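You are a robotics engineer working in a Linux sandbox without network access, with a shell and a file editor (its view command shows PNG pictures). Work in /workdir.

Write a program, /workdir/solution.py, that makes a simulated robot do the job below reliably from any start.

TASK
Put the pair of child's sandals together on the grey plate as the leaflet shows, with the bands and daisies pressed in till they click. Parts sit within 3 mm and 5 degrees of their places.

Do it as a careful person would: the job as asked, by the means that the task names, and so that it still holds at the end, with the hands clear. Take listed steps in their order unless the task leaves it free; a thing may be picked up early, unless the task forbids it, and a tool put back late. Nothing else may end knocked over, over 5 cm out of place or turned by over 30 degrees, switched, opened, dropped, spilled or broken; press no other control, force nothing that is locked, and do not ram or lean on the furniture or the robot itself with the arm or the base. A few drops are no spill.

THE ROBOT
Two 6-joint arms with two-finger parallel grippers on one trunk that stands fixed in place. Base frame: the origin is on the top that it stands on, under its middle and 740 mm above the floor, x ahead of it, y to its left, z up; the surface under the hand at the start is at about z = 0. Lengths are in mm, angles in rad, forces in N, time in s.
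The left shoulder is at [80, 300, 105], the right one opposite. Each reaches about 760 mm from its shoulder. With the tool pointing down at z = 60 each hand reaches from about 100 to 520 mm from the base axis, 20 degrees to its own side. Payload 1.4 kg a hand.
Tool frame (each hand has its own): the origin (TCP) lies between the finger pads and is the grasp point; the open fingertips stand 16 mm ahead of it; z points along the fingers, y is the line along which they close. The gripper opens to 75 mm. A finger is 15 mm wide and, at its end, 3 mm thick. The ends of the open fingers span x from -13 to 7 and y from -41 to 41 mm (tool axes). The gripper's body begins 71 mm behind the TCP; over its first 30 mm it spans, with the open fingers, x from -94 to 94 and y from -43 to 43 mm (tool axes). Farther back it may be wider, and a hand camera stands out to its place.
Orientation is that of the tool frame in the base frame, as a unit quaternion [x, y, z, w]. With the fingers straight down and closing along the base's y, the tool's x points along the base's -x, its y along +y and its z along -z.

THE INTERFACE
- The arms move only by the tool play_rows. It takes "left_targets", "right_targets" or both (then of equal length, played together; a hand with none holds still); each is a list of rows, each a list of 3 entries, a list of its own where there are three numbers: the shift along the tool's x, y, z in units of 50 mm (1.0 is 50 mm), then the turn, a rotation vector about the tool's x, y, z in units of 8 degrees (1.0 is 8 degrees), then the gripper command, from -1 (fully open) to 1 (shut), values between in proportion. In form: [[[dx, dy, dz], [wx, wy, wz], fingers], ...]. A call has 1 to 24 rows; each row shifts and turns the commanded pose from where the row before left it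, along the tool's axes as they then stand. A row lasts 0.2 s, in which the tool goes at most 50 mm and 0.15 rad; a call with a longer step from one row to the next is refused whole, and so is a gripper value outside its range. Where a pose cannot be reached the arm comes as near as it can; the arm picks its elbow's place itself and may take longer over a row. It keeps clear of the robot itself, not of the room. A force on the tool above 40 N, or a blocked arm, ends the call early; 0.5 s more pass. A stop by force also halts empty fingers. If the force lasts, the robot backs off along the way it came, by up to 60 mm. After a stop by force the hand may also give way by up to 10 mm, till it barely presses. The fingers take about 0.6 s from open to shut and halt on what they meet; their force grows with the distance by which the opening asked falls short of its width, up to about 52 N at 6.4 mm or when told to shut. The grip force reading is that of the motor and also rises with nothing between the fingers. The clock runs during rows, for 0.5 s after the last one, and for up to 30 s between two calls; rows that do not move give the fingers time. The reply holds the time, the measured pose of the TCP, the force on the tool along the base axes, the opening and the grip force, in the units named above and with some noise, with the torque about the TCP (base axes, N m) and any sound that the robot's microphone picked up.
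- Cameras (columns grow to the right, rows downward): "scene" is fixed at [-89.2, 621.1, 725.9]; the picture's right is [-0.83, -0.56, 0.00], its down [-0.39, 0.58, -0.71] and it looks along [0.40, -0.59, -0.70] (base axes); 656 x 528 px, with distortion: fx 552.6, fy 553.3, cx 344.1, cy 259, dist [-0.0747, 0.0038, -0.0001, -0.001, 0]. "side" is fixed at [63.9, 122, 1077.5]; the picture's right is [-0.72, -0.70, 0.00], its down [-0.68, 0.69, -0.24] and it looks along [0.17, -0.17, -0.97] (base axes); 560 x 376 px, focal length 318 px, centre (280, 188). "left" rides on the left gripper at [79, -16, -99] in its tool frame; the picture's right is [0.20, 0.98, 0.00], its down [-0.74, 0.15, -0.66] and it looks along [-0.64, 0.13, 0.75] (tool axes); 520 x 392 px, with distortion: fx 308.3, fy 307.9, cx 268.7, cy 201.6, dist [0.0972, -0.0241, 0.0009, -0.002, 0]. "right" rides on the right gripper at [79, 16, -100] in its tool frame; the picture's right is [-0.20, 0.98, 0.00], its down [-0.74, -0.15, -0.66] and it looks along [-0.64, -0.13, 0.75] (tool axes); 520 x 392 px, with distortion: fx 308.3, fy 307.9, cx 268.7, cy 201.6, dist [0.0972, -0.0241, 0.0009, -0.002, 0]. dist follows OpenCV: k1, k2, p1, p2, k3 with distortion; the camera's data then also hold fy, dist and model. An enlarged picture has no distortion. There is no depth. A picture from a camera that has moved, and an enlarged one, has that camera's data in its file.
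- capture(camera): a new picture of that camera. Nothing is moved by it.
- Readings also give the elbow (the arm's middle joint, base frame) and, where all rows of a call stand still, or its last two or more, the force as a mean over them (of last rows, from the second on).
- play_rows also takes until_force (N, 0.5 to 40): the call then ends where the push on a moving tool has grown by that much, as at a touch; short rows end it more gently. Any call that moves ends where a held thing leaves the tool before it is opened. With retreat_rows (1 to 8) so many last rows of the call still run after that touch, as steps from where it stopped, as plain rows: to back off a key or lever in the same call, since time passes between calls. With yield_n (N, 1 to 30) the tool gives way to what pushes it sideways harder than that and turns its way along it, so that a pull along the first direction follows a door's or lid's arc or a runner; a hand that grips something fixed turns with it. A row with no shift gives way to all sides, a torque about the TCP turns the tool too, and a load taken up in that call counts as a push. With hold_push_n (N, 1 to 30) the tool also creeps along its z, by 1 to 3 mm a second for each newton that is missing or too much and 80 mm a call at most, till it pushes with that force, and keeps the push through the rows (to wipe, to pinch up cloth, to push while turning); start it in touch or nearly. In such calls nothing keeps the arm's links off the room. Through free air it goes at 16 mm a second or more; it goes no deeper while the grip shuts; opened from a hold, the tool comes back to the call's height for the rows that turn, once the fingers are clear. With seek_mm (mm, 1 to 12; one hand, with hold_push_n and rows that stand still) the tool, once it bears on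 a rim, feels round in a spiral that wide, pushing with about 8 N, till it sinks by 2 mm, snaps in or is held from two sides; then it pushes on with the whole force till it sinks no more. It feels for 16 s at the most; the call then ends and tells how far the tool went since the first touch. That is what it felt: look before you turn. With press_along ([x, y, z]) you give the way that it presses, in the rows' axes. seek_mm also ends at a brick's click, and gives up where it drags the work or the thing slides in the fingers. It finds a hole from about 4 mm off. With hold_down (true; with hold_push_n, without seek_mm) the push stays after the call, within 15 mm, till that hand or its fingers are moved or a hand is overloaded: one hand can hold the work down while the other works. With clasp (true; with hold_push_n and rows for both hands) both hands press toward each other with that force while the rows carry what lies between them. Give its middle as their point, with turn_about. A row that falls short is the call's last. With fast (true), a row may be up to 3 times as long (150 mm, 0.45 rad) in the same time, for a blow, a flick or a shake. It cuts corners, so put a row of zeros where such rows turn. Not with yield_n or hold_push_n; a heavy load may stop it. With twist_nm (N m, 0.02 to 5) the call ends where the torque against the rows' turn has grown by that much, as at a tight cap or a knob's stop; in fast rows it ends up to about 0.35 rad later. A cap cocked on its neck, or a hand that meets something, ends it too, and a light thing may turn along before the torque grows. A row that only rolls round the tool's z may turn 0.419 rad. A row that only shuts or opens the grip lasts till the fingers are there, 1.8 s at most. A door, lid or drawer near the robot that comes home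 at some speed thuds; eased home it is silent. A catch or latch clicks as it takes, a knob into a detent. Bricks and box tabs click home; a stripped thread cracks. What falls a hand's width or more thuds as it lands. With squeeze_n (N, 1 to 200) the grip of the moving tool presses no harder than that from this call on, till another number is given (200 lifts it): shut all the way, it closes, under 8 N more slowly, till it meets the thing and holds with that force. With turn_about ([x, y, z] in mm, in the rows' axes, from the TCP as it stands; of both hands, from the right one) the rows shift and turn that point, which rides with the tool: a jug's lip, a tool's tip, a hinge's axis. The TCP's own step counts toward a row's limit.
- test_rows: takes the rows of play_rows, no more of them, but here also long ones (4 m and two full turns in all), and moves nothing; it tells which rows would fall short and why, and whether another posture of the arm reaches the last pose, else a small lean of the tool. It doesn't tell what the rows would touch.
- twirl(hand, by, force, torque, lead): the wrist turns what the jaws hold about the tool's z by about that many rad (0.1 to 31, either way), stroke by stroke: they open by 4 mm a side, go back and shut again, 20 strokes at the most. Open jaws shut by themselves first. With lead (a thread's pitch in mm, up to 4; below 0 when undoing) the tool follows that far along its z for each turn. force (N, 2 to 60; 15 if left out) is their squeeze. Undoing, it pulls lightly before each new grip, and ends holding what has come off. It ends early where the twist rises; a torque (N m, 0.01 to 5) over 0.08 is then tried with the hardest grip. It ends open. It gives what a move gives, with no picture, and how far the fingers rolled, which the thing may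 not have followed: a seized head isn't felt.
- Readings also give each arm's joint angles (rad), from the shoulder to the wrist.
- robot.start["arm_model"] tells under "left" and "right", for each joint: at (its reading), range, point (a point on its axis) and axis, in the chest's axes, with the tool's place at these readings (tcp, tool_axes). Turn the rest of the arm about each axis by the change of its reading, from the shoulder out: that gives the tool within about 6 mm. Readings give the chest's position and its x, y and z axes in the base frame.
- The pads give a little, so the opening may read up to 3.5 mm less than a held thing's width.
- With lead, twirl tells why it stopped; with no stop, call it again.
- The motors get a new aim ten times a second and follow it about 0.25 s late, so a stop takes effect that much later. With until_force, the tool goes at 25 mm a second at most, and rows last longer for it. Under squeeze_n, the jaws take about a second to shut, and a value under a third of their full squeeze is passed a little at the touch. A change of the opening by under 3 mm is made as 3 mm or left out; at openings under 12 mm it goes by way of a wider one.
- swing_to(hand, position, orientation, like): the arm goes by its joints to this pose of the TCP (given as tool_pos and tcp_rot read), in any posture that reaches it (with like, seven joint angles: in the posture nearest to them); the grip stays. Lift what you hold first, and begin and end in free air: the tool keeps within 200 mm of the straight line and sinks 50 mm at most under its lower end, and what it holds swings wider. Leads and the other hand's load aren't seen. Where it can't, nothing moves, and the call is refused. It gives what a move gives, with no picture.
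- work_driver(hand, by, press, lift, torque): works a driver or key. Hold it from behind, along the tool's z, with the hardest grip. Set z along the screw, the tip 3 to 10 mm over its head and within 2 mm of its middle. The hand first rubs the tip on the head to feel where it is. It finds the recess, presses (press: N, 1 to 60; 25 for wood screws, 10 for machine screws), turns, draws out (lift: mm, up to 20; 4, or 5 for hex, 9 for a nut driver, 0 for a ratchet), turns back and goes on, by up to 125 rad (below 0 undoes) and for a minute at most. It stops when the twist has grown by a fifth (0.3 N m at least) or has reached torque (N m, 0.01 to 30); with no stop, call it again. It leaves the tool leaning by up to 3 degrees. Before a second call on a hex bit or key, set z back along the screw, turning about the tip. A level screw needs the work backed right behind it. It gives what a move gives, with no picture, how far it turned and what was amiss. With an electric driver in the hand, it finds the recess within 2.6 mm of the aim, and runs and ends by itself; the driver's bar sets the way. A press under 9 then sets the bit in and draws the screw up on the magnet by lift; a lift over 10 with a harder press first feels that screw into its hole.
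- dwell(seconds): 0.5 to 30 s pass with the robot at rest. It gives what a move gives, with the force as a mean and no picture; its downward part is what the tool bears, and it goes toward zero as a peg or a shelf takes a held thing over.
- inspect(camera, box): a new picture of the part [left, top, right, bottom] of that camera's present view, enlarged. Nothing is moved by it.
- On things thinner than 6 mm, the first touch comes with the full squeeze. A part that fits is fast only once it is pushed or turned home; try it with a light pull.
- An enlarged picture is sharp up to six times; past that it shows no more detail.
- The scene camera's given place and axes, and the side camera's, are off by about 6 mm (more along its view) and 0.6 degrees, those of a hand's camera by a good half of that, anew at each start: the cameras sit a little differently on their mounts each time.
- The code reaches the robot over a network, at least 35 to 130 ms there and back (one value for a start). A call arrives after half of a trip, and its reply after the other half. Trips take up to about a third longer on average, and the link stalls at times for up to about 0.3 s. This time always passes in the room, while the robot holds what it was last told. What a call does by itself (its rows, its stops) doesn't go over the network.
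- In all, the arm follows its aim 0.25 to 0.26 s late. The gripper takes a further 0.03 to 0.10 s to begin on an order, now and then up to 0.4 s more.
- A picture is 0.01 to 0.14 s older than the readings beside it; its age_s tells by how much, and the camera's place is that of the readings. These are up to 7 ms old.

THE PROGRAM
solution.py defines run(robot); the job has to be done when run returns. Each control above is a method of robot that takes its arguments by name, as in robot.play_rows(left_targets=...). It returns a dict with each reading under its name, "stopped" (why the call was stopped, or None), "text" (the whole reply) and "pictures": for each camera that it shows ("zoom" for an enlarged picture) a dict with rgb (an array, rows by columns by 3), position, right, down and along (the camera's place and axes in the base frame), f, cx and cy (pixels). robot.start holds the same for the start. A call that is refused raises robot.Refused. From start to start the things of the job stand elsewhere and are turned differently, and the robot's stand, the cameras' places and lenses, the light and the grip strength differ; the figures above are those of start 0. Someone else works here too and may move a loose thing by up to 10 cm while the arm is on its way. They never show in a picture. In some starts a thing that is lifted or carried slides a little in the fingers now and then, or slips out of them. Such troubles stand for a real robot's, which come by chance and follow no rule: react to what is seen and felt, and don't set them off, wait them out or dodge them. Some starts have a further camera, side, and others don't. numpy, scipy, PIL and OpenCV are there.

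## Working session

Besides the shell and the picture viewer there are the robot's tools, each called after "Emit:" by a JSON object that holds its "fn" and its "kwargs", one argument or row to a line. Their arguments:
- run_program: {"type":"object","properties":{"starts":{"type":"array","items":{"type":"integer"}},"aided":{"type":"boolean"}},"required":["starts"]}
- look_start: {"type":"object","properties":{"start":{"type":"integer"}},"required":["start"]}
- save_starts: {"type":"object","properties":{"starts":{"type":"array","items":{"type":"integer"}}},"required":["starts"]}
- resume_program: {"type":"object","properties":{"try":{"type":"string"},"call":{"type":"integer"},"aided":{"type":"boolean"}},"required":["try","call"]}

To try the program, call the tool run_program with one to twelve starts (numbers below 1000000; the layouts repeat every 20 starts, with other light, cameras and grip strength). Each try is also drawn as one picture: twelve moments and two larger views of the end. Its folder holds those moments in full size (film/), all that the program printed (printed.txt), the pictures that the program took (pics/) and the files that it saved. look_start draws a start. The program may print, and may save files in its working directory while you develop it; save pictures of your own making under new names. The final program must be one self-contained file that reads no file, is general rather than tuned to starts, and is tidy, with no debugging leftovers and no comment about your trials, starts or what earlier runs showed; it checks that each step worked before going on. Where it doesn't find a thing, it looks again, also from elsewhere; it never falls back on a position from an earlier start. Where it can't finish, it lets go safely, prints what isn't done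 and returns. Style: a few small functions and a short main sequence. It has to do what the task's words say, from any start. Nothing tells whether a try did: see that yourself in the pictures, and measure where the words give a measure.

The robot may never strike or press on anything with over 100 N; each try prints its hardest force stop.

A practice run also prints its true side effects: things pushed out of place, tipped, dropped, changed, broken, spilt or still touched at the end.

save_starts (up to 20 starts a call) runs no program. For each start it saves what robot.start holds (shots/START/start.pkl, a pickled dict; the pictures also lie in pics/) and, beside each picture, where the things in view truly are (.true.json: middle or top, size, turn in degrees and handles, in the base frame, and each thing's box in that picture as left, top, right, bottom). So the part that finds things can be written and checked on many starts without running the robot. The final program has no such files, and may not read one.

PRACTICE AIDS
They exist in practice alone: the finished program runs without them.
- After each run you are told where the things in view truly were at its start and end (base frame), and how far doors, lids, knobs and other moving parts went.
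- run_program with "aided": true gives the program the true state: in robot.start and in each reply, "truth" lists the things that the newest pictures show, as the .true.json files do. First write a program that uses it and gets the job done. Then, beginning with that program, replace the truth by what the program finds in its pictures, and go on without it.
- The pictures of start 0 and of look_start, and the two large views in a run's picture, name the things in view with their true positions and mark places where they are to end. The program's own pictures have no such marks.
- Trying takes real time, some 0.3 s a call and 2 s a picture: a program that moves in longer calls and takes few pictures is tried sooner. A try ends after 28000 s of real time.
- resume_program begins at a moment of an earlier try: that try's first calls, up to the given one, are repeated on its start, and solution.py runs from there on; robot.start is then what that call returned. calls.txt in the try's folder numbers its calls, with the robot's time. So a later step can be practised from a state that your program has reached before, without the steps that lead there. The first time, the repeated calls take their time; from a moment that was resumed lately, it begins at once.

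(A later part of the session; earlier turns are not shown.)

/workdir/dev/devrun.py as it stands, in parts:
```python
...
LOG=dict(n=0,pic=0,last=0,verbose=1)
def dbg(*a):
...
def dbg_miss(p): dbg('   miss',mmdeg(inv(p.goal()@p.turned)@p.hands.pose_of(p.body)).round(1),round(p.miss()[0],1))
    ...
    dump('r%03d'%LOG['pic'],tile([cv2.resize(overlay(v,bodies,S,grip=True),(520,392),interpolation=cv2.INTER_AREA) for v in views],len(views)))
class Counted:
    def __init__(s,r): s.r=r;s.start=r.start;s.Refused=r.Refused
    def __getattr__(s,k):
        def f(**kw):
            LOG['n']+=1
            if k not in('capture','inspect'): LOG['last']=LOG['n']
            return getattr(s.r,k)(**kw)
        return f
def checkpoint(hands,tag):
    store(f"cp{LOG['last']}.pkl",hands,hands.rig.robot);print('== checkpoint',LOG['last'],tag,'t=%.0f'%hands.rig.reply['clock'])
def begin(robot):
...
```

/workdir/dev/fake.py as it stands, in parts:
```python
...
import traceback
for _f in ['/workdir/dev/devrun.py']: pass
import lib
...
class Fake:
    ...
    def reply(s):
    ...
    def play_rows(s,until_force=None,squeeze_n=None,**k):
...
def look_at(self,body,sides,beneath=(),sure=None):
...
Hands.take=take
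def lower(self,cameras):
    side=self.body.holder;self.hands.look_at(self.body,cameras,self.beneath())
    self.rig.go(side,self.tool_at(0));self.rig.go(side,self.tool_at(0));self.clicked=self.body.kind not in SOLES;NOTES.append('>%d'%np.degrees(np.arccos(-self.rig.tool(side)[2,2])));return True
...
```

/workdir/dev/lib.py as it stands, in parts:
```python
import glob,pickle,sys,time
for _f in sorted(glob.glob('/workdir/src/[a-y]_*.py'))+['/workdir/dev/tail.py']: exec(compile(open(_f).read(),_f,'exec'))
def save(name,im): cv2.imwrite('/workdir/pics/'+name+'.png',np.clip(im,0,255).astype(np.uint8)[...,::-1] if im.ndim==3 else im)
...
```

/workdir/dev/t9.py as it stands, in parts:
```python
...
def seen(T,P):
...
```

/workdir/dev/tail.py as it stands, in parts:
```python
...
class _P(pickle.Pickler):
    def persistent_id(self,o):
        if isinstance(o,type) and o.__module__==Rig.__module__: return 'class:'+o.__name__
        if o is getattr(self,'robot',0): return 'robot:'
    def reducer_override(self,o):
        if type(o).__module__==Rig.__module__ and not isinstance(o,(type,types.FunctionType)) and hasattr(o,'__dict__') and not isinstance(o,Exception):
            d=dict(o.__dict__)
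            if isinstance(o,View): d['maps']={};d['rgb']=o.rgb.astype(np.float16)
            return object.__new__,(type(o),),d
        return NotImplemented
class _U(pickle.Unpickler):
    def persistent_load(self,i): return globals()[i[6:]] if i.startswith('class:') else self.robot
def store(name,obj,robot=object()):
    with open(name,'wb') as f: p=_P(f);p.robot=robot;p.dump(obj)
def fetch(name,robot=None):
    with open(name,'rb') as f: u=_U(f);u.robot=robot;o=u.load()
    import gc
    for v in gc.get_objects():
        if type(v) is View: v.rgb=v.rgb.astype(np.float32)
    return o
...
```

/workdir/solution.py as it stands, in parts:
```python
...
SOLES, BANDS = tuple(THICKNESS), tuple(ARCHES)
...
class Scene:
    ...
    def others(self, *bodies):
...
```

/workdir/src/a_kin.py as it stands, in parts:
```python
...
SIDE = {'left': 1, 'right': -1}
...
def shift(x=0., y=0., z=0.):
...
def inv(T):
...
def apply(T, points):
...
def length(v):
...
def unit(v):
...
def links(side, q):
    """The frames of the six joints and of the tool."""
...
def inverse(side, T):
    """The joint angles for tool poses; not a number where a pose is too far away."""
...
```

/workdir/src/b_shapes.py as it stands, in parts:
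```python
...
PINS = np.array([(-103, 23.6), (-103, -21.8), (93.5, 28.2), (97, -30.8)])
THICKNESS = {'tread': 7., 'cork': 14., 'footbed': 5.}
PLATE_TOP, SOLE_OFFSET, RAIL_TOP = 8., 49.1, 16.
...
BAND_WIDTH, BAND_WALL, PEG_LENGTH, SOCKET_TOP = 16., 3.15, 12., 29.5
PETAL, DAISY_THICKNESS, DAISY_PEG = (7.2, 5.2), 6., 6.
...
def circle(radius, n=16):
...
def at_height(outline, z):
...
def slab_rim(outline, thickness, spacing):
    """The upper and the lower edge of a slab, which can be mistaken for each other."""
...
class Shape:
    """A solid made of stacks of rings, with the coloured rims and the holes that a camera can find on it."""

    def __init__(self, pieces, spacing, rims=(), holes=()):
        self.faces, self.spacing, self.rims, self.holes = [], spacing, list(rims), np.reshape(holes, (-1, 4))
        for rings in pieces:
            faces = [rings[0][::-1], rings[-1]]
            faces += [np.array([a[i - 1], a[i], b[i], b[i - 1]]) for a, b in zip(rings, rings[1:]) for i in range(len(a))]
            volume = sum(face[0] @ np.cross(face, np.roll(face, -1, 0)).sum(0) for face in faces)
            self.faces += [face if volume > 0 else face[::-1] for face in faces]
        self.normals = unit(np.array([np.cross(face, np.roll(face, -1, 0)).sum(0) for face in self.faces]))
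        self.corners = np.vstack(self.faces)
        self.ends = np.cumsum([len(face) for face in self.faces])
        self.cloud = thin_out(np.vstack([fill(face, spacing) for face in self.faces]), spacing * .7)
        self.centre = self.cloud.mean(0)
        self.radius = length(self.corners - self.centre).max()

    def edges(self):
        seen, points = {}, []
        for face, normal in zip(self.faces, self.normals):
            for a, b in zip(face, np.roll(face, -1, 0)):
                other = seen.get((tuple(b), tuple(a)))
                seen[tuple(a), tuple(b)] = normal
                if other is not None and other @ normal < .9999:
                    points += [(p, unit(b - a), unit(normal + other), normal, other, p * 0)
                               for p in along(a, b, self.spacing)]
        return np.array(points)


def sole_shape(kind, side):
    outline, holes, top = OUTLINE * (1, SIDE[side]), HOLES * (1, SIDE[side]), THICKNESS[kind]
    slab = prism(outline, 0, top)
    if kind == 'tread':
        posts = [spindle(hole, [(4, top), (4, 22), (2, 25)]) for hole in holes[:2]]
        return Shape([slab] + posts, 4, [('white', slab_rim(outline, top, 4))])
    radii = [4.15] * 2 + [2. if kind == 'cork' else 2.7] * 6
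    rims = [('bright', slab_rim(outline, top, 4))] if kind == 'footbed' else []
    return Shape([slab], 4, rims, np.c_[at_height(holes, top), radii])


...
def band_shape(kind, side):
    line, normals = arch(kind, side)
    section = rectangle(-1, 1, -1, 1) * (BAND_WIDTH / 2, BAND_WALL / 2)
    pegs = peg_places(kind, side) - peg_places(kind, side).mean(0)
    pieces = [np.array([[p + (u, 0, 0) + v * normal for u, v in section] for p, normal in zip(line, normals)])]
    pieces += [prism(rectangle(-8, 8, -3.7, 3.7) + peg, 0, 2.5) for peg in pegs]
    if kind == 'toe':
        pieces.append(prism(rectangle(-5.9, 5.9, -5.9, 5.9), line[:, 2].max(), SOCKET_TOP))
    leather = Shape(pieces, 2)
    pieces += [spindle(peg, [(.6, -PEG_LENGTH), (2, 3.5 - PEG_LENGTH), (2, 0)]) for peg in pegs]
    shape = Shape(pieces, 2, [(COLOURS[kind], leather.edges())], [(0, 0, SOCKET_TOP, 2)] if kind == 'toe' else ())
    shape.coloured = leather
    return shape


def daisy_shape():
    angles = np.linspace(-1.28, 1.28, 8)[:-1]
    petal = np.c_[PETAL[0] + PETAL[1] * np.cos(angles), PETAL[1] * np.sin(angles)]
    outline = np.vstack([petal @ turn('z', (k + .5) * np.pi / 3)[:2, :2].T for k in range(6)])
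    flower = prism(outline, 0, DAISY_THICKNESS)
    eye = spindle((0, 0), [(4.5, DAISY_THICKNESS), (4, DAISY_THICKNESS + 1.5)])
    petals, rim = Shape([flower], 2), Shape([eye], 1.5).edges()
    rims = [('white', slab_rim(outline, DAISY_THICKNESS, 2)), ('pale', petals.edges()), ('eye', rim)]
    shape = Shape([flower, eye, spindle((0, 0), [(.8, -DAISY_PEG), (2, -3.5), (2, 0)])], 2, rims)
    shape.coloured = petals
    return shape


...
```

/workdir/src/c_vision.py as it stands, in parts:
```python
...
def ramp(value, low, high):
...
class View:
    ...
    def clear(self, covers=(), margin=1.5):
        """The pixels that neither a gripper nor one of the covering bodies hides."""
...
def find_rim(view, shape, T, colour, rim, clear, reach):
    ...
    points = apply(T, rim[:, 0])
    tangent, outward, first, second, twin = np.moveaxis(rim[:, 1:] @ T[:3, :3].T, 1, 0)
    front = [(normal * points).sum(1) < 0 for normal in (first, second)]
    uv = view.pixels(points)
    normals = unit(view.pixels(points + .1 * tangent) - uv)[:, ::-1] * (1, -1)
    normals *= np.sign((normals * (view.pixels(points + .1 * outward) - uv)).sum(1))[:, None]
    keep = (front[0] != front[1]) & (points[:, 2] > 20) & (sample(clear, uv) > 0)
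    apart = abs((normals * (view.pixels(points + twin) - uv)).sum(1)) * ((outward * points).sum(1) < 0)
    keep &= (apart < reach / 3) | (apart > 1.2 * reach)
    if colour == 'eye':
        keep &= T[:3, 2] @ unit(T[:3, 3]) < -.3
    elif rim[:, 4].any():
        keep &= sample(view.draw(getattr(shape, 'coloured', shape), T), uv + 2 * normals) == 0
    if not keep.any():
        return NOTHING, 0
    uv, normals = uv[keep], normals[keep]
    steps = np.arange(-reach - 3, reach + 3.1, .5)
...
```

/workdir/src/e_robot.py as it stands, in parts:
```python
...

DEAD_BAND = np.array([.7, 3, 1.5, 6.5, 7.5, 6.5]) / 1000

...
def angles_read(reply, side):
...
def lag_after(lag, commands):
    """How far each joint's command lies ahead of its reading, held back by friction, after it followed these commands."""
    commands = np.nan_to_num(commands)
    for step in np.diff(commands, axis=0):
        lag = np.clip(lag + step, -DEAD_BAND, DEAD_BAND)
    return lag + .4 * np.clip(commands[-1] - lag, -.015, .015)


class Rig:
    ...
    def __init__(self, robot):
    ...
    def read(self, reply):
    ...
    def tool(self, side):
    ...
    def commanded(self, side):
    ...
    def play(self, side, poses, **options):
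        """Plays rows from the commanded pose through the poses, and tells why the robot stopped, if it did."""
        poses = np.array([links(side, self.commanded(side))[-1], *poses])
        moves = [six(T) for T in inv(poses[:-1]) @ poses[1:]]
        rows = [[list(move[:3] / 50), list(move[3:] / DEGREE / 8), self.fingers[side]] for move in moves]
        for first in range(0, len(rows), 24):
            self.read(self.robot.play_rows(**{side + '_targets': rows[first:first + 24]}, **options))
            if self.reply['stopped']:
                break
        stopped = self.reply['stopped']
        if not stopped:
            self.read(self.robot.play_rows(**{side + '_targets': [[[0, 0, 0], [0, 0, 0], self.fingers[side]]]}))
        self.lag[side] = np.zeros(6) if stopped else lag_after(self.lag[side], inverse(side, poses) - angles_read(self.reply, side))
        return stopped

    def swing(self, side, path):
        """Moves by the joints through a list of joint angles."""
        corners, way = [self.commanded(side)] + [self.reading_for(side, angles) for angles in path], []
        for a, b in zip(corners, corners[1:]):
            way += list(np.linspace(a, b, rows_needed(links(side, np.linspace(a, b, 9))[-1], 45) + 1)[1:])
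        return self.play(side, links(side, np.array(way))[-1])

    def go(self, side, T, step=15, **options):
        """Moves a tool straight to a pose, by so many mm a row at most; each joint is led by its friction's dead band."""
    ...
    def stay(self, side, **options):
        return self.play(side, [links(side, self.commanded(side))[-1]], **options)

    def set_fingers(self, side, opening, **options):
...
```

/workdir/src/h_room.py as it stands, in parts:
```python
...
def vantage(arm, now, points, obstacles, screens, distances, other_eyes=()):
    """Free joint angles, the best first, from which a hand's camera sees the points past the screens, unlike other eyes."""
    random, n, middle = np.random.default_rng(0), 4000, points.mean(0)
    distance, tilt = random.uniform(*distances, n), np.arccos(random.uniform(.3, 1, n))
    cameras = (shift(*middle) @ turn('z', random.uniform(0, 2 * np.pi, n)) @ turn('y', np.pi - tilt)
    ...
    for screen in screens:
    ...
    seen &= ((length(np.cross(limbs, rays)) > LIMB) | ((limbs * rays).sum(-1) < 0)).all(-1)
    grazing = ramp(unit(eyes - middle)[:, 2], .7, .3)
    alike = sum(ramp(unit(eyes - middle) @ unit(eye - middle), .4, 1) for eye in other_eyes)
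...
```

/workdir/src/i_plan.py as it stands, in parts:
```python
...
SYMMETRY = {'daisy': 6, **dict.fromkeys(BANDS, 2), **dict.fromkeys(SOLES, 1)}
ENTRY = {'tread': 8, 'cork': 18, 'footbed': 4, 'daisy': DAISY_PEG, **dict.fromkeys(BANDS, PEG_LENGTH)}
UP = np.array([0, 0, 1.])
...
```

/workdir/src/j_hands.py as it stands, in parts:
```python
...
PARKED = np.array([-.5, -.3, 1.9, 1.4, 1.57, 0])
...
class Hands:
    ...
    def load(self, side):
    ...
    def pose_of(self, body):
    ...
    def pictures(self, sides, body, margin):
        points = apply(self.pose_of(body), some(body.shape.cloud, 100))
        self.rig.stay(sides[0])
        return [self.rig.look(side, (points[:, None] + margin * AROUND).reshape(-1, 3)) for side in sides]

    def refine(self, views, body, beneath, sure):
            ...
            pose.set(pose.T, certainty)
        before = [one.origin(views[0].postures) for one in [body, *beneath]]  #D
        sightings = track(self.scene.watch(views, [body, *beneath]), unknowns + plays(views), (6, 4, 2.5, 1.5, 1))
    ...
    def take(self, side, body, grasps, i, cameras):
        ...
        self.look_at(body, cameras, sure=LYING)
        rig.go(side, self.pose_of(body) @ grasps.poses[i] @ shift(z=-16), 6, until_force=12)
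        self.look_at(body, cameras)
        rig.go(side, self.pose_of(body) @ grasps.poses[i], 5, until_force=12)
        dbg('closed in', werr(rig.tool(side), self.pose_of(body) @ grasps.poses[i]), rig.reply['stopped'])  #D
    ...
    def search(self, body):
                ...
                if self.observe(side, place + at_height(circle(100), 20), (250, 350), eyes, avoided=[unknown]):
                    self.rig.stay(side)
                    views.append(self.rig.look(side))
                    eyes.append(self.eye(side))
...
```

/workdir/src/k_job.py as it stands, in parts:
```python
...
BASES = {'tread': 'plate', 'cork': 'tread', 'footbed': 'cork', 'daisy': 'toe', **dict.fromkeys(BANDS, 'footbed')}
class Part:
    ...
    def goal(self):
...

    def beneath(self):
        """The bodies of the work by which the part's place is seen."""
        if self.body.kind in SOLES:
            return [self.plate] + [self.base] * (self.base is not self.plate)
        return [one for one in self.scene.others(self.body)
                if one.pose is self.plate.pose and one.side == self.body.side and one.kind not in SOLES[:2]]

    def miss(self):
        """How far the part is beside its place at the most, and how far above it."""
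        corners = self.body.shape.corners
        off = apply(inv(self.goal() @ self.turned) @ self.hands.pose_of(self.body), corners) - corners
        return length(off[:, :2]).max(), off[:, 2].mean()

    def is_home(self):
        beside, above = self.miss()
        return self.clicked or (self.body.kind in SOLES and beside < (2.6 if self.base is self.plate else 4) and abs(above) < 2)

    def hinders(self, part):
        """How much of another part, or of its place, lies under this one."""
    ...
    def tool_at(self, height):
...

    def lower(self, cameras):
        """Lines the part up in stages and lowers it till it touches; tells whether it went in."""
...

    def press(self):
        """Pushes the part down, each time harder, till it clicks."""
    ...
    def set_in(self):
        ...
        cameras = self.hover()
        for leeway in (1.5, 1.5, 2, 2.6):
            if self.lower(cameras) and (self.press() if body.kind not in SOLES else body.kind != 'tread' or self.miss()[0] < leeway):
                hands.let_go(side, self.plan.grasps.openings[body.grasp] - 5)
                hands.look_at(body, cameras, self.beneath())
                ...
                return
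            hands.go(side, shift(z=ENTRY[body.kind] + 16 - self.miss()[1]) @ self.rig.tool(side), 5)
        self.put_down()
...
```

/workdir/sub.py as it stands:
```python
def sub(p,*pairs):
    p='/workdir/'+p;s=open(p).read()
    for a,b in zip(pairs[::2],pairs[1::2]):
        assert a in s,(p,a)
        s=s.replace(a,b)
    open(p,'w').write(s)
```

```bash
cd /workdir; python - <<'E'
from sub import sub
s=open('src/e_robot.py').read()
a=s.index("        stopped = self.reply['stopped']\n        if not stopped:");b=s.index("    def swing(")
s=s[:a]+'''        self.stay(side)
        self.lag[side] = lag_after(self.lag[side], inverse(side, poses) - angles_read(self.reply, side))
        return None

'''+s[b:]
open('src/e_robot.py','w').write(s)
sub('src/e_robot.py',"""            if self.reply['stopped']:
                break
""","""            if self.reply['stopped']:
                self.lag[side] = np.zeros(6)
                return self.reply['stopped']
""","[.7, 3, 1.5, 6.5, 7.5, 6.5]","[.5, 3, 1.2, 6.2, 7, 7]","lag + .4 * np","lag + .33 * np",
"""        return self.play(side, [links(side, self.commanded(side))[-1]], **options)
""","""        self.read(self.robot.play_rows(**{side + '_targets': [[[0, 0, 0], [0, 0, 0], self.fingers[side]]]}, **options))
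""")
sub('src/j_hands.py',"""        self.rig.stay(sides[0])
""","","""                    self.rig.stay(side)
""","","""        before = [one.origin""","""        dbg_record(self, views, body, beneath, sure)  #D
        before = [one.origin""","grasps.poses[i] @ shift(z=-16), 6, until","grasps.poses[i] @ shift(z=-16), 12, until","grasps.poses[i], 5, until","grasps.poses[i], 9, until")
sub('src/c_vision.py',"apart > 1.2 * reach","apart > 2.4 * reach")
sub('src/h_room.py',"grazing = ramp(unit(eyes - middle)[:, 2], .7, .3)","grazing = 2.5 * ramp(unit(eyes - middle)[:, 2], .65, .3)")
s=open('src/k_job.py').read()
a=s.index("    def beneath(");b=s.index("    def hinders(")
s=s[:a]+'''    def beneath(self):
        """The bodies of the work by which the part's place is seen."""
        work = [one for one in self.scene.others(self.body) if one.pose is self.plate.pose]
        tops = [one for one in work if (BASES_OF.get(one.kind), one.side) not in [(above.kind, above.side) for above in work]]
        return [one for one in tops if self.body.kind in SOLES or one.side == self.body.side]

    def miss(self):
        """How far the part's holes or pegs are at the most beside their places, and how far above them."""
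        marks = self.body.shape.marks
        off = apply(inv(self.goal() @ self.turned) @ self.hands.pose_of(self.body), marks) - marks
        return length(off[:, :2]).max(), off[:, 2].max()

    def is_home(self):
        beside, above = self.miss()
        return self.clicked or (self.body.kind in SOLES and beside < 2.8 and abs(above) < 2.2)

'''+s[b:]
s=s.replace("""        tops = [one for one in work if (BASES_OF.get(one.kind), one.side) not in [(above.kind, above.side) for above in work]]
        return [one for one in tops if self.body.kind in SOLES or one.side == self.body.side]
""","""        covered = [(BASES[one.kind], one.side) for one in work if one.kind in SOLES]
        return [one for one in work if (one.kind, one.side) not in covered and (self.body.kind in SOLES or one.side == self.body.side)]
""")
a=s.index("    def lower(");b=s.index("    def press(")
s=s[:a]+'''    def line_up(self, cameras, heights):
        """Brings the part just over its place in stages, with a look before each."""
        hands, body, entry = self.hands, self.body, ENTRY[self.body.kind]
        for height in heights:
            hands.look_at(body, cameras, self.beneath())
            dbg_miss(self)  #D
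            hands.go(body.holder, self.tool_at(entry + height))
        for _ in range(3):
            dbg_miss(self)  #D
            if self.miss()[0] > 1:
                hands.go(body.holder, self.tool_at(entry + heights[-1]))

    def lower(self, cameras, aside):
        """Lowers the part, at first only so far that it cannot jam; tells whether it went in."""
        body, entry, clicks = self.body, ENTRY[self.body.kind], self.rig.clicks
        for height, step in [(entry - 6.5, 10)] * (entry > 8) + [(-4, 6)]:
            self.rig.go(body.holder, shift(*aside) @ self.tool_at(height), step, until_force=11)
            dbg('in', self.rig.reply['stopped'] and self.rig.reply['stopped'][:17], self.rig.reply.get('heard'))  #D
            dbg_miss(self)  #D
            self.clicked = body.kind not in SOLES and self.rig.clicks > clicks
            if not self.clicked:
                self.hands.look_at(body, cameras, self.beneath())
                dbg_miss(self)  #D
                if self.miss()[1] > max(height, 0) + 3:
                    return False
        return True

'''+s[b:]
s=s.replace("""        for leeway in (1.5, 1.5, 2, 2.6):
            if self.lower(cameras) and (self.press() if body.kind not in SOLES else body.kind != 'tread' or self.miss()[0] < leeway):
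""","""        for attempt, aside in enumerate([(0, 0), (0, 0), *circle(1.3, 4)]):
            self.line_up(cameras, (9, 3, 3)[attempt > 0:])
            if self.lower(cameras, aside) and (self.press() if body.kind not in SOLES else self.miss()[0] < 2.5):
""").replace("ENTRY[body.kind] + 16 - self.miss()[1]) @ self.rig.tool(side), 5)","ENTRY[body.kind] + 10) @ self.tool_at(0), 8)")
s=s.replace("shift(z=ENTRY[body.kind] + 10) @ self.tool_at(0), 8)","shift(z=ENTRY[body.kind] + 12 - self.miss()[1]) @ self.rig.tool(side), 8)")
open('src/k_job.py','w').write(s)
sub('src/b_shapes.py',"def __init__(self, pieces, spacing, rims=(), holes=()):","def __init__(self, pieces, spacing, rims=(), holes=(), marks=()):",
"        for rings in pieces:\n","        self.marks = np.array(marks)\n        for rings in pieces:\n",
"[('white', slab_rim(outline, top, 4))])","[('white', slab_rim(outline, top, 4))], marks=at_height(PINS * (1, SIDE[side]), 0))",
"np.c_[at_height(holes, top), radii])","np.c_[at_height(holes, top), radii], at_height(holes[:2], 0))",
"[(0, 0, SOCKET_TOP, 2)] if kind == 'toe' else ())","[(0, 0, SOCKET_TOP, 2)] * (kind == 'toe'), at_height(pegs, -PEG_LENGTH))",
"(2, 0)])], 2, rims)","(2, 0)])], 2, rims, marks=[(0, 0, -DAISY_PEG)])",
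'"""A solid made of stacks of rings, with the coloured rims and the holes that a camera can find on it."""','"""A solid made of stacks of rings, with the rims and holes that a camera can find on it and the marks that have to fit."""')
sub('dev/tail.py',"        if o is getattr(self,'robot',0): return 'robot:'\n","""        if o is getattr(self,'robot',0): return 'robot:'
        if type(o) is Shape:
            for k,v in getattr(self,'shapes',{}).items():
                if v is o: return 'shape:'+repr(k)
""","d['rgb']=o.rgb.astype(np.float16)","d['rgb']=(o.rgb*.85+.5).clip(0,255).astype(np.uint8)",
"    def persistent_load(self,i): return globals()[i[6:]] if i.startswith('class:') else self.robot",
"    def persistent_load(self,i): return globals()[i[6:]] if i.startswith('class:') else all_shapes()[eval(i[6:])] if i.startswith('shape:') else self.robot",
"def store(name,obj,robot=object()):\n    with open(name,'wb') as f: p=_P(f);p.robot=robot;","all_shapes=functools.cache(make_shapes)\ndef store(name,obj,robot=object(),shapes={}):\n    with open(name,'wb') as f: p=_P(f);p.robot=robot;p.shapes=shapes;",
"v.rgb=v.rgb.astype(np.float32)","v.rgb=v.rgb.astype(np.float32)/np.float32(.85 if v.rgb.dtype==np.uint8 else 1)")
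sub('dev/devrun.py',"            return getattr(s.r,k)(**kw)","            r=getattr(s.r,k)(**kw)\n            if r.get('pictures'): TRUTH.update({t['name']+str(np.sign(t['centre'][1]) if 0 else i if ('band' in t['name'] or 'daisy' in t['name']) else ''):t for i,t in enumerate(r.get('truth') or [])})\n            else: TRUTH.clear()\n            if r.get('heard') or r.get('stopped'): LOG.setdefault('events',[]).append((LOG['n'],r.get('heard'),r.get('stopped')))\n            if r.get('heard'): dbg('HEARD',r['heard'])\n            return r",
"class Counted:","""TRUTH={}
def dbg_record(hands,views,body,beneath,sure):
    store('s%03d.pkl'%(LOG['pic']+1),(hands.scene,views,body,list(beneath),sure,list(TRUTH.values())),None,hands.scene.shapes)
class Counted:""",
"hands,hands.rig.robot)","hands,hands.rig.robot,hands.scene.shapes)")
sub('dev/tail.py',"if o is getattr(self,'robot',0):","if o is not None and o is getattr(self,'robot',0):")
sub('dev/fake.py',"def lower(self,cameras):","lib.dbg_record=nop\ndef lower(self,cameras,aside):")
E
echo '{"last":6}' > dev/cfg.json; ./build.sh dev/tail.py dev/devrun.py; cd dev; python fake.py 0
```

```text
0 24 545 | trl L2 >1 | trr R0 >2 | col L0 >1 | cor R0 >3 | fol L0 >2 | for R0 >1 | inl Lp14 R86 >17 | inr Rp3 L79 >42 | mil L15 >15 | mir R0 >4 | tol Lp29 R78 >14 | tor Rp10 L78 >39 | dal L16 >16 | dar R2 >2
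```

Emit:
{"fn": "run_program", "kwargs": {
  "starts": [0,1],
  "aided": true
}}

```text
start 0: the program ran to its end; ended at 377 s after 357 calls; force stops 0; side effects: none; picture: runs/031_start0/film.png
truly, at the start (base frame, mm): sandal assembly plate middle [310.0, -40.0, 8.0], turned -90.0 degrees; left sandal tread middle [277.0, 95.0, 25.0], turned 23.0 degrees; left cork platform middle [301.0, 240.0, 23.0], turned 5.0 degrees; left footbed middle [293.0, 340.0, 19.0], turned 5.0 degrees; right sandal tread middle [285.0, -170.0, 29.0], turned 142.0 degrees; right cork platform middle [303.0, -322.0, 23.0], turned 0.0 degrees; right footbed middle [303.0, -422.0, 19.0], turned 0.0 degrees; instep band middle [553.0, 379.0, 8.0], turned -93.0 degrees; middle band middle [487.0, 151.0, 32.0], turned 5.0 degrees; left toe band middle [585.0, 272.0, 8.0], turned 119.0 degrees; daisy stud middle [434.0, 274.0, 15.0], turned -36.0 degrees; instep band middle [485.0, -379.0, 19.0], turned -74.0 degrees; middle band middle [481.0, -218.0, 32.0], turned 0.0 degrees; right toe band middle [563.0, -312.0, 8.0], turned 92.0 degrees; daisy stud middle [439.0, -245.0, 15.0], turned -131.0 degrees; right sandal parts board middle [345.0, -323.0, 11.0], turned -90.0 degrees
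truly, at the end (base frame, mm): sandal assembly plate middle [310.0, -40.0, 8.0], turned -90.0 degrees; left sandal tread middle [310.0, 10.0, 21.0], turned 1.0 degrees; left cork platform middle [309.0, 11.0, 21.0], turned 1.0 degrees; left footbed middle [309.0, 10.0, 31.0], turned 1.0 degrees; right sandal tread middle [309.0, -90.0, 21.0], turned 0.0 degrees; right cork platform middle [308.0, -91.0, 21.0], turned 0.0 degrees; right footbed middle [308.0, -90.0, 31.0], turned 0.0 degrees; instep band middle [553.0, 379.0, 8.0], turned -93.0 degrees; middle band middle [487.0, 151.0, 32.0], turned 5.0 degrees; left toe band middle [585.0, 272.0, 8.0], turned 119.0 degrees; daisy stud middle [434.0, 274.0, 15.0], turned -36.0 degrees; instep band middle [485.0, -379.0, 19.0], turned -74.0 degrees; middle band middle [481.0, -218.0, 32.0], turned 0.0 degrees; right toe band middle [563.0, -312.0, 8.0], turned 92.0 degrees; daisy stud middle [439.0, -245.0, 15.0], turned -131.0 degrees; duster middle [264.0, 505.0, 19.0], its own corners [[333.0, 550.0, 1.0], [312.0, 476.0, 18.0], [174.0, 454.0, 1.0], [177.0, 536.0, 11.0]], 24% lying open
0.0, 0.0] | cork 0.80/64  | plate 0.66/21 
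[300]    miss [ 0.5  0.3  7.5 -0.4  0.   0.2] 0.7
[302]    miss [-0.8 -0.3  5.3  0.1  0.2 -0.1] 0.9
[302]    miss [-0.8 -0.3  5.3  0.1  0.2 -0.1] 0.9
[302]    miss [-0.8 -0.3  5.3  0.1  0.2 -0.1] 0.9
[303] in stopped in row 2  None
[303]    miss [ 0.5  0.6  1.3  0.  -0.2  0.1] 0.8
[305]  refine 42 footbed 0.96/315 [-0.8, -0.8, -0.1, 0.0, -0.1, -0.0] | cork 0.00/0 [-0.2, -0.1, 0.2, 0.0, 0.0, 0.1] | cork 0.83/80  | plate 0.69/24 
[305]    miss [-0.  -0.1  1.1  0.  -0.3  0. ] 0.1
[310]  refine 43 footbed 0.97/474 [0.1, -0.1, -1.0, -0.2, 0.1, 0.0] | cork 0.00/0 [-0.1, 0.1, 0.4, 0.0, 0.0, 0.0] | cork 0.83/80  | plate 0.77/33 
[310]    miss [ 0.2 -0.4 -0.4 -0.2 -0.2  0. ] 0.5
== checkpoint 308 (5, 'footbed', 'right') t=324
[310] pick footbed right right [-34.   -3.2  -1. ] 55.7 tilt 0.0 at [ 301. -417.   16.   -0.    0.   -0.]
[316]  refine 44 footbed 0.85/166 [-2.9, -0.4, 0.2, -0.2, 0.2, -0.0]
[319]  refine 45 footbed 0.92/177 [1.0, 0.2, 0.1, 0.0, -0.2, 0.0]
[321] closed in [-0.08 -0.    0.53 -0.13 -0.23  0.23] None
[323] grip right width 56.3 for 55.7 force 14.0
[326]  refine 46 footbed 0.85/121 [1.0, 0.1, -0.6, -2.4, 0.2, -0.0]
[328] way right 2
[333]  refine 47 footbed 0.73/250 [-0.6, 1.0, 1.4, 2.6, -0.2, -0.0] | footbed 0.98/173 [1.0, 0.8, -0.5, -0.2, -0.2, -0.3] | cork 0.33/16  | plate 1.00/9 
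[333]    miss [-2.2 -0.4 30.8  3.   0.5  0.8] 2.6
[337]  refine 48 footbed 0.87/242 [0.8, -0.6, -0.1, 0.1, 0.1, -0.3] | footbed 0.89/161 [-0.1, 0.2, -0.2, -0.1, -0.1, -0.0] | cork 0.00/0  | plate 1.00/11 
[337]    miss [ 0.2 -1.6 13.   0.1  0.1  0.1] 1.7
[341]  refine 49 footbed 0.82/223 [0.3, -0.0, 0.1, 0.0, 0.0, -0.1] | footbed 0.82/158 [0.1, 0.2, -0.0, -0.0, -0.0, -0.0] | cork 0.00/0  | plate 1.00/19 
[341]    miss [0.3 0.  6.3 0.1 0.1 0.1] 0.3
[343]    miss [-0.2 -0.8  6.4 -0.1  0.1 -0.3] 1.1
[345]    miss [-0.1 -0.8  6.9 -0.1  0.1 -0.2] 0.9
[345]    miss [-0.1 -0.8  6.9 -0.1  0.1 -0.2] 0.9
[346] in stopped in row 3  None
[346]    miss [ 0.3 -0.5  0.9  0.1 -0.2 -0.2] 0.7
[348]  refine 50 footbed 0.90/228 [-0.4, 0.0, -0.5, -0.3, -0.2, -0.1] | footbed 0.84/168 [-0.0, -0.4, 0.4, -0.1, 0.0, -0.1] | cork 0.00/0  | plate 1.00/20 
[348]    miss [-0.  -0.1 -0.1 -0.1 -0.4 -0.2] 0.3
[353]  refine 51 footbed 0.94/368 [0.0, 0.2, -0.3, 0.1, 0.4, -0.1] | footbed 0.87/130 [-0.4, -0.2, -0.2, -0.0, 0.1, -0.0] | cork 0.00/0  | plate 1.00/32 
[353]    miss [ 0.3  0.4 -0.2  0.1 -0.  -0.3] 0.8
== checkpoint 351 end t=367
clicks 0 troubles 0

start 1: the program ran to its end; ended at 379 s after 349 calls; force stops 0; side effects: none; picture: runs/031_start1/film.png
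truly, at the start (base frame, mm): sandal assembly plate middle [287.0, 30.0, 8.0], turned -86.0 degrees; left sandal tread middle [273.0, 207.0, 29.0], turned 0.0 degrees; left cork platform middle [273.0, 307.0, 23.0], turned 0.0 degrees; left footbed middle [273.0, 407.0, 19.0], turned 0.0 degrees; right sandal tread middle [273.0, -157.0, 29.0], turned 0.0 degrees; right cork platform middle [273.0, -257.0, 23.0], turned 0.0 degrees; right footbed middle [273.0, -357.0, 19.0], turned 0.0 degrees; instep band middle [457.0, 396.0, 19.0], turned -76.0 degrees; middle band middle [451.0, 203.0, 32.0], turned 0.0 degrees; left toe band middle [515.0, 290.0, 8.0], turned 169.0 degrees; daisy stud middle [423.0, 291.0, 15.0], turned 108.0 degrees; instep band middle [440.0, -454.0, 8.0], turned 74.0 degrees; middle band middle [451.0, -153.0, 32.0], turned 0.0 degrees; right toe band middle [451.0, -263.0, 31.0], turned 0.0 degrees; daisy stud middle [408.0, -157.0, 15.0], turned 69.0 degrees; left sandal parts board middle [315.0, 308.0, 11.0], turned -90.0 degrees
truly, at the end (base frame, mm): sandal assembly plate middle [287.0, 30.0, 8.0], turned -86.0 degrees; left sandal tread middle [283.0, 80.0, 21.0], turned 5.0 degrees; left cork platform middle [282.0, 80.0, 21.0], turned 5.0 degrees; left footbed middle [282.0, 80.0, 31.0], turned 5.0 degrees; right sandal tread middle [289.0, -20.0, 21.0], turned 4.0 degrees; right cork platform middle [289.0, -20.0, 21.0], turned 4.0 degrees; right footbed middle [289.0, -20.0, 31.0], turned 4.0 degrees; instep band middle [457.0, 396.0, 19.0], turned -76.0 degrees; middle band middle [451.0, 203.0, 32.0], turned 0.0 degrees; left toe band middle [515.0, 290.0, 8.0], turned 169.0 degrees; daisy stud middle [423.0, 291.0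, 15.0], turned 108.0 degrees; instep band middle [440.0, -454.0, 8.0], turned 74.0 degrees; middle band middle [451.0, -153.0, 32.0], turned 0.0 degrees; right toe band middle [451.0, -263.0, 31.0], turned 0.0 degrees; daisy stud middle [408.0, -157.0, 15.0], turned 69.0 degrees; left sandal parts board middle [315.0, 308.0, 11.0], turned -90.0 degrees
 0.1, -0.0] | cork 0.75/96  | plate 0.95/21 
[293]    miss [ 0.4  0.   5.7 -0.1  0.1  0.1] 0.4
[295]    miss [ 0.1  0.3  7.2 -0.2  0.   0.1] 0.4
[295]    miss [ 0.1  0.3  7.2 -0.2  0.   0.1] 0.4
[295]    miss [ 0.1  0.3  7.2 -0.2  0.   0.1] 0.4
[297] in None None
[297]    miss [ 0.  -0.5 -1.2 -0.   0.1  0.1] 0.6
[299]  refine 41 footbed 0.99/331 [-0.0, 0.1, 0.2, -0.0, -0.2, 0.1] | cork 0.00/0 [0.1, -0.5, -0.2, -0.0, -0.0, -0.1] | cork 0.75/96  | plate 1.00/23 
[299]    miss [-0.1  0.1 -0.8 -0.  -0.   0.2] 0.3
[304]  refine 42 footbed 0.98/489 [0.0, 0.2, 1.4, -0.0, -0.1, -0.3] | cork 0.00/0 [0.1, 0.6, 0.8, 0.0, -0.1, 0.1] | cork 0.75/96  | plate 1.00/31 
[304]    miss [-0.1 -0.4 -0.2 -0.1 -0.  -0.2] 0.5
== checkpoint 302 (5, 'footbed', 'right') t=327
[304] pick footbed right right [-34.   -3.2  -1. ] 55.7 tilt 0.0 at [ 286. -354.   16.    0.   -0.    0.]
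[310]  refine 43 footbed 0.95/208 [-1.6, 0.2, 0.6, 0.0, 0.3, 0.1]
[313]  refine 44 footbed 0.92/188 [0.4, 0.0, -0.5, -0.1, -0.1, 0.0]
[315] closed in [ 0.21 -0.29 -0.7  -0.09 -0.18  0.15] None
[317] grip right width 56.3 for 55.7 force 12.9
[320]  refine 45 footbed 0.99/163 [0.6, -0.1, 1.8, 0.2, -0.3, -0.6]
[322] way right 2
[327]  refine 46 footbed 0.84/327 [0.0, -0.0, -0.2, -0.4, 0.0, -0.1] | footbed 0.87/208 [0.3, 0.9, -0.2, -0.0, -0.2, -0.3] | cork 0.75/48  | plate 1.00/10 
[327]    miss [ 0.3  0.1 30.7 -0.1  0.5  0.3] 0.5
[331]  refine 47 footbed 0.83/299 [0.7, -0.3, 0.1, 0.1, -0.0, -0.2] | footbed 0.88/243 [-0.2, -0.0, -0.1, -0.0, 0.1, -0.0] | cork 1.00/48  | plate 1.00/11 
[331]    miss [ 1.  -1.2 13.3 -0.1 -0.2 -0.1] 1.6
[335]  refine 48 footbed 0.89/319 [0.5, -0.4, 0.0, -0.1, -0.1, -0.0] | footbed 0.90/240 [-0.1, 0.0, -0.0, 0.0, -0.0, -0.0] | cork 0.00/0  | plate 1.00/16 
[335]    miss [ 0.9 -0.6  6.8 -0.1 -0.1 -0.2] 1.2
[337]    miss [ 0.8 -0.2  6.8 -0.  -0.  -0.2] 0.9
[337]    miss [ 0.8 -0.2  6.8 -0.  -0.  -0.2] 0.9
[337]    miss [ 0.8 -0.2  6.8 -0.  -0.  -0.2] 0.9
[338] in stopped in row 3  None
[338]    miss [ 0.1  0.7  1.5  0.3 -0.2 -0. ] 0.8
[340]  refine 49 footbed 0.96/346 [0.3, -0.2, 0.3, -0.1, -0.4, -0.1] | footbed 0.83/232 [-0.0, 0.0, -0.0, -0.0, -0.0, -0.0] | cork 0.00/0  | plate 0.95/20 
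[340]    miss [ 0.4  0.4  1.8  0.2 -0.5 -0.1] 0.7
[345]  refine 50 footbed 1.00/504 [-0.2, -0.7, -1.2, -0.3, 0.6, 0.2] | footbed 0.87/200 [0.1, -0.6, 0.6, -0.0, -0.1, 0.0] | cork 0.00/0  | plate 1.00/30 
[345]    miss [ 0.1  0.3 -0.   0.   0.1  0.1] 0.5
== checkpoint 343 end t=369
clicks 0 troubles 0
```

```bash
cd /workdir; python - <<'E'
import json,glob,collections
for s in range(20):
    D={}
    for f in glob.glob(f'shots/{s}/pics/*.true.json'):
        for t in json.load(open(f))['things']:
            if not any(k in t['name'] for k in('sandal','band','daisy','cork','footbed')): D[t['name']]=t
    print(s,[(k,t.get('centre'),t.get('size')) for k,t in D.items()])
E
cd dev; cat > x1.py <<'E'
from lib import *
for f in sorted(glob.glob('/workdir/runs/031_start0/s0*.pkl'))[-2:]:
    sc,views,body,beneath,sure,truth=fetch(f)
    for t in truth: print(t)
print(links('left',PARKED)[-1])
E
python x1.py | cut -c1-200 | head -20
```

```text
0 []
1 []
2 []
3 []
4 []
5 []
6 []
7 []
8 []
9 []
10 []
11 []
12 []
13 []
14 []
15 [('duster', [264.0, 655.0, 19.0], None)]
16 []
17 [('duster', [214.0, 655.0, 19.0], None)]
18 []
19 []
{'name': 'sandal assembly plate', 'centre': [310.0, -40.0, 8.0], 'size': [200.0, 236.0, 16.0], 'yaw': -90.0, 'tilt': 0, 'foot_top_z': [0.0, 16.0]}
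{'name': 'left sandal tread', 'centre': [310.0, 10.0, 21.0], 'size': [210.0, 80.0, 25.0], 'yaw': 1.0, 'tilt': 0, 'foot_top_z': [8.0, 33.0]}
{'name': 'left cork platform', 'centre': [309.0, 11.0, 21.0], 'size': [210.0, 80.0, 14.0], 'yaw': 1.0, 'tilt': 0, 'foot_top_z': [14.0, 28.0]}
{'name': 'left footbed', 'centre': [309.0, 10.0, 31.0], 'size': [210.0, 80.0, 5.0], 'yaw': 1.0, 'tilt': 0, 'foot_top_z': [28.0, 33.0]}
{'name': 'right sandal tread', 'centre': [309.0, -90.0, 20.0], 'size': [210.0, 80.0, 25.0], 'yaw': 0.0, 'tilt': 0, 'foot_top_z': [8.0, 33.0]}
{'name': 'right cork platform', 'centre': [308.0, -90.0, 21.0], 'size': [210.0, 80.0, 14.0], 'yaw': 0.0, 'tilt': 0, 'foot_top_z': [14.0, 28.0]}
{'name': 'right footbed', 'centre': [308.0, -90.0, 31.0], 'size': [210.0, 80.0, 5.0], 'yaw': 0.0, 'tilt': 0, 'foot_top_z': [28.0, 34.0]}
{'name': 'instep band', 'centre': [553.0, 379.0, 8.0], 'size': [16.0, 60.0, 60.0], 'yaw': -93.0, 'tilt': 90, 'foot_top_z': [0.0, 16.0]}
{'name': 'middle band', 'centre': [487.0, 151.0, 32.0], 'size': [16.0, 74.0, 44.0], 'yaw': 5.0, 'tilt': 0, 'foot_top_z': [10.0, 55.0]}
{'name': 'left toe band', 'centre': [585.0, 272.0, 8.0], 'size': [24.0, 67.0, 42.0], 'yaw': 119.0, 'tilt': 91, 'foot_top_z': [-9.0, 25.0]}
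{'name': 'daisy stud', 'centre': [434.0, 274.0, 15.0], 'size': [24.0, 24.0, 14.0], 'yaw': -36.0, 'tilt': 0, 'foot_top_z': [8.0, 22.0]}
{'name': 'instep band', 'centre': [485.0, -379.0, 19.0], 'size': [16.0, 60.0, 60.0], 'yaw': -74.0, 'tilt': 66, 'foot_top_z': [-5.0, 44.0]}
{'name': 'middle band', 'centre': [481.0, -218.0, 32.0], 'size': [16.0, 74.0, 44.0], 'yaw': 0.0, 'tilt': 0, 'foot_top_z': [10.0, 55.0]}
{'name': 'right toe band', 'centre': [563.0, -312.0, 8.0], 'size': [24.0, 67.0, 42.0], 'yaw': 92.0, 'tilt': 91, 'foot_top_z': [-9.0, 25.0]}
{'name': 'daisy stud', 'centre': [439.0, -245.0, 15.0], 'size': [24.0, 24.0, 14.0], 'yaw': -131.0, 'tilt': 0, 'foot_top_z': [8.0, 22.0]}
{'name': 'right sandal parts board', 'centre': [345.0, -323.0, 11.0], 'size': [300.0, 310.0, 22.0], 'yaw': -90.0, 'tilt': 0, 'foot_top_z': [0.0, 22.0]}
{'name': 'sandal assembly plate', 'centre': [310.0, -40.0, 8.0], 'size': [200.0, 236.0, 16.0], 'yaw': -90.0, 'tilt': 0, 'foot_top_z': [0.0, 16.0]}
{'name': 'left sandal tread', 'centre': [310.0, 10.0, 21.0], 'size': [210.0, 80.0, 25.0], 'yaw': 1.0, 'tilt': 0, 'foot_top_z': [8.0, 33.0]}
{'name': 'left cork platform', 'centre': [309.0, 11.0, 21.0], 'size': [210.0, 80.0, 14.0], 'yaw': 1.0, 'tilt': 0, 'foot_top_z': [14.0, 28.0]}
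{'name': 'left footbed', 'centre': [309.0, 10.0, 31.0], 'size': [210.0, 80.0, 5.0], 'yaw': 1.0, 'tilt': 0, 'foot_top_z': [28.0, 33.0]}
```

View /workdir/runs/031_start0/film.png

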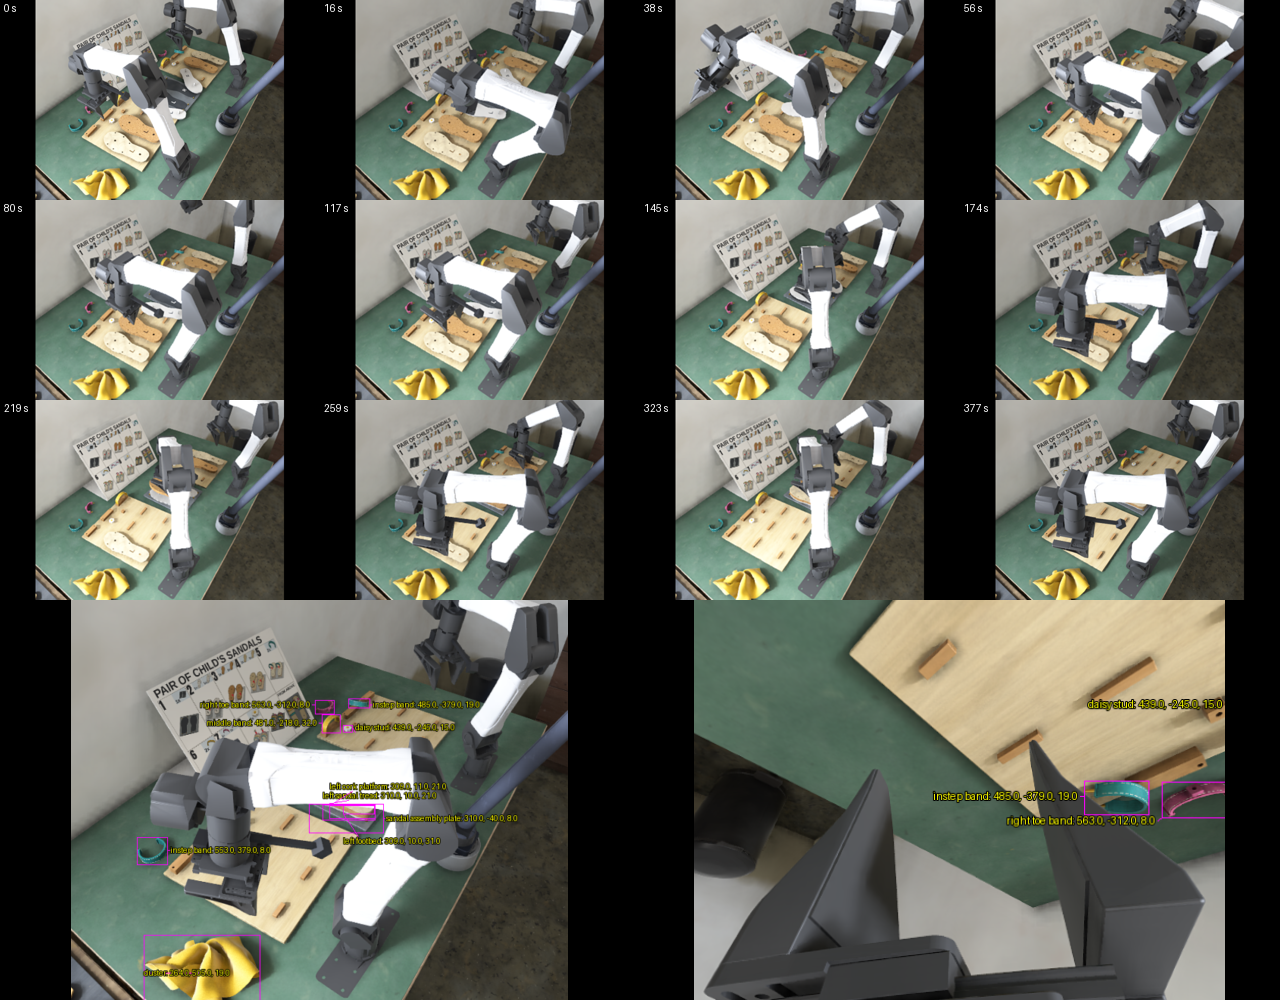

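```bash
cd /workdir; python - <<'E'
from sub import sub
sub('src/b_shapes.py',"'tread': 7.,","'tread': 6.1,")
sub('src/i_plan.py',"'cork': 18, 'footbed': 4,","'cork': 19, 'footbed': 5,")
sub('src/k_job.py',"""            dbg_miss(self)  #D
            if self.miss()[0] > 1:
""","""            if self.miss()[0] > 1:
                dbg_miss(self)  #D
""")
E
echo '{"cp":["031_start0",351]}' > dev/cfg.json; ./build.sh dev/tail.py dev/devrun.py
```

```text
(no output)
```

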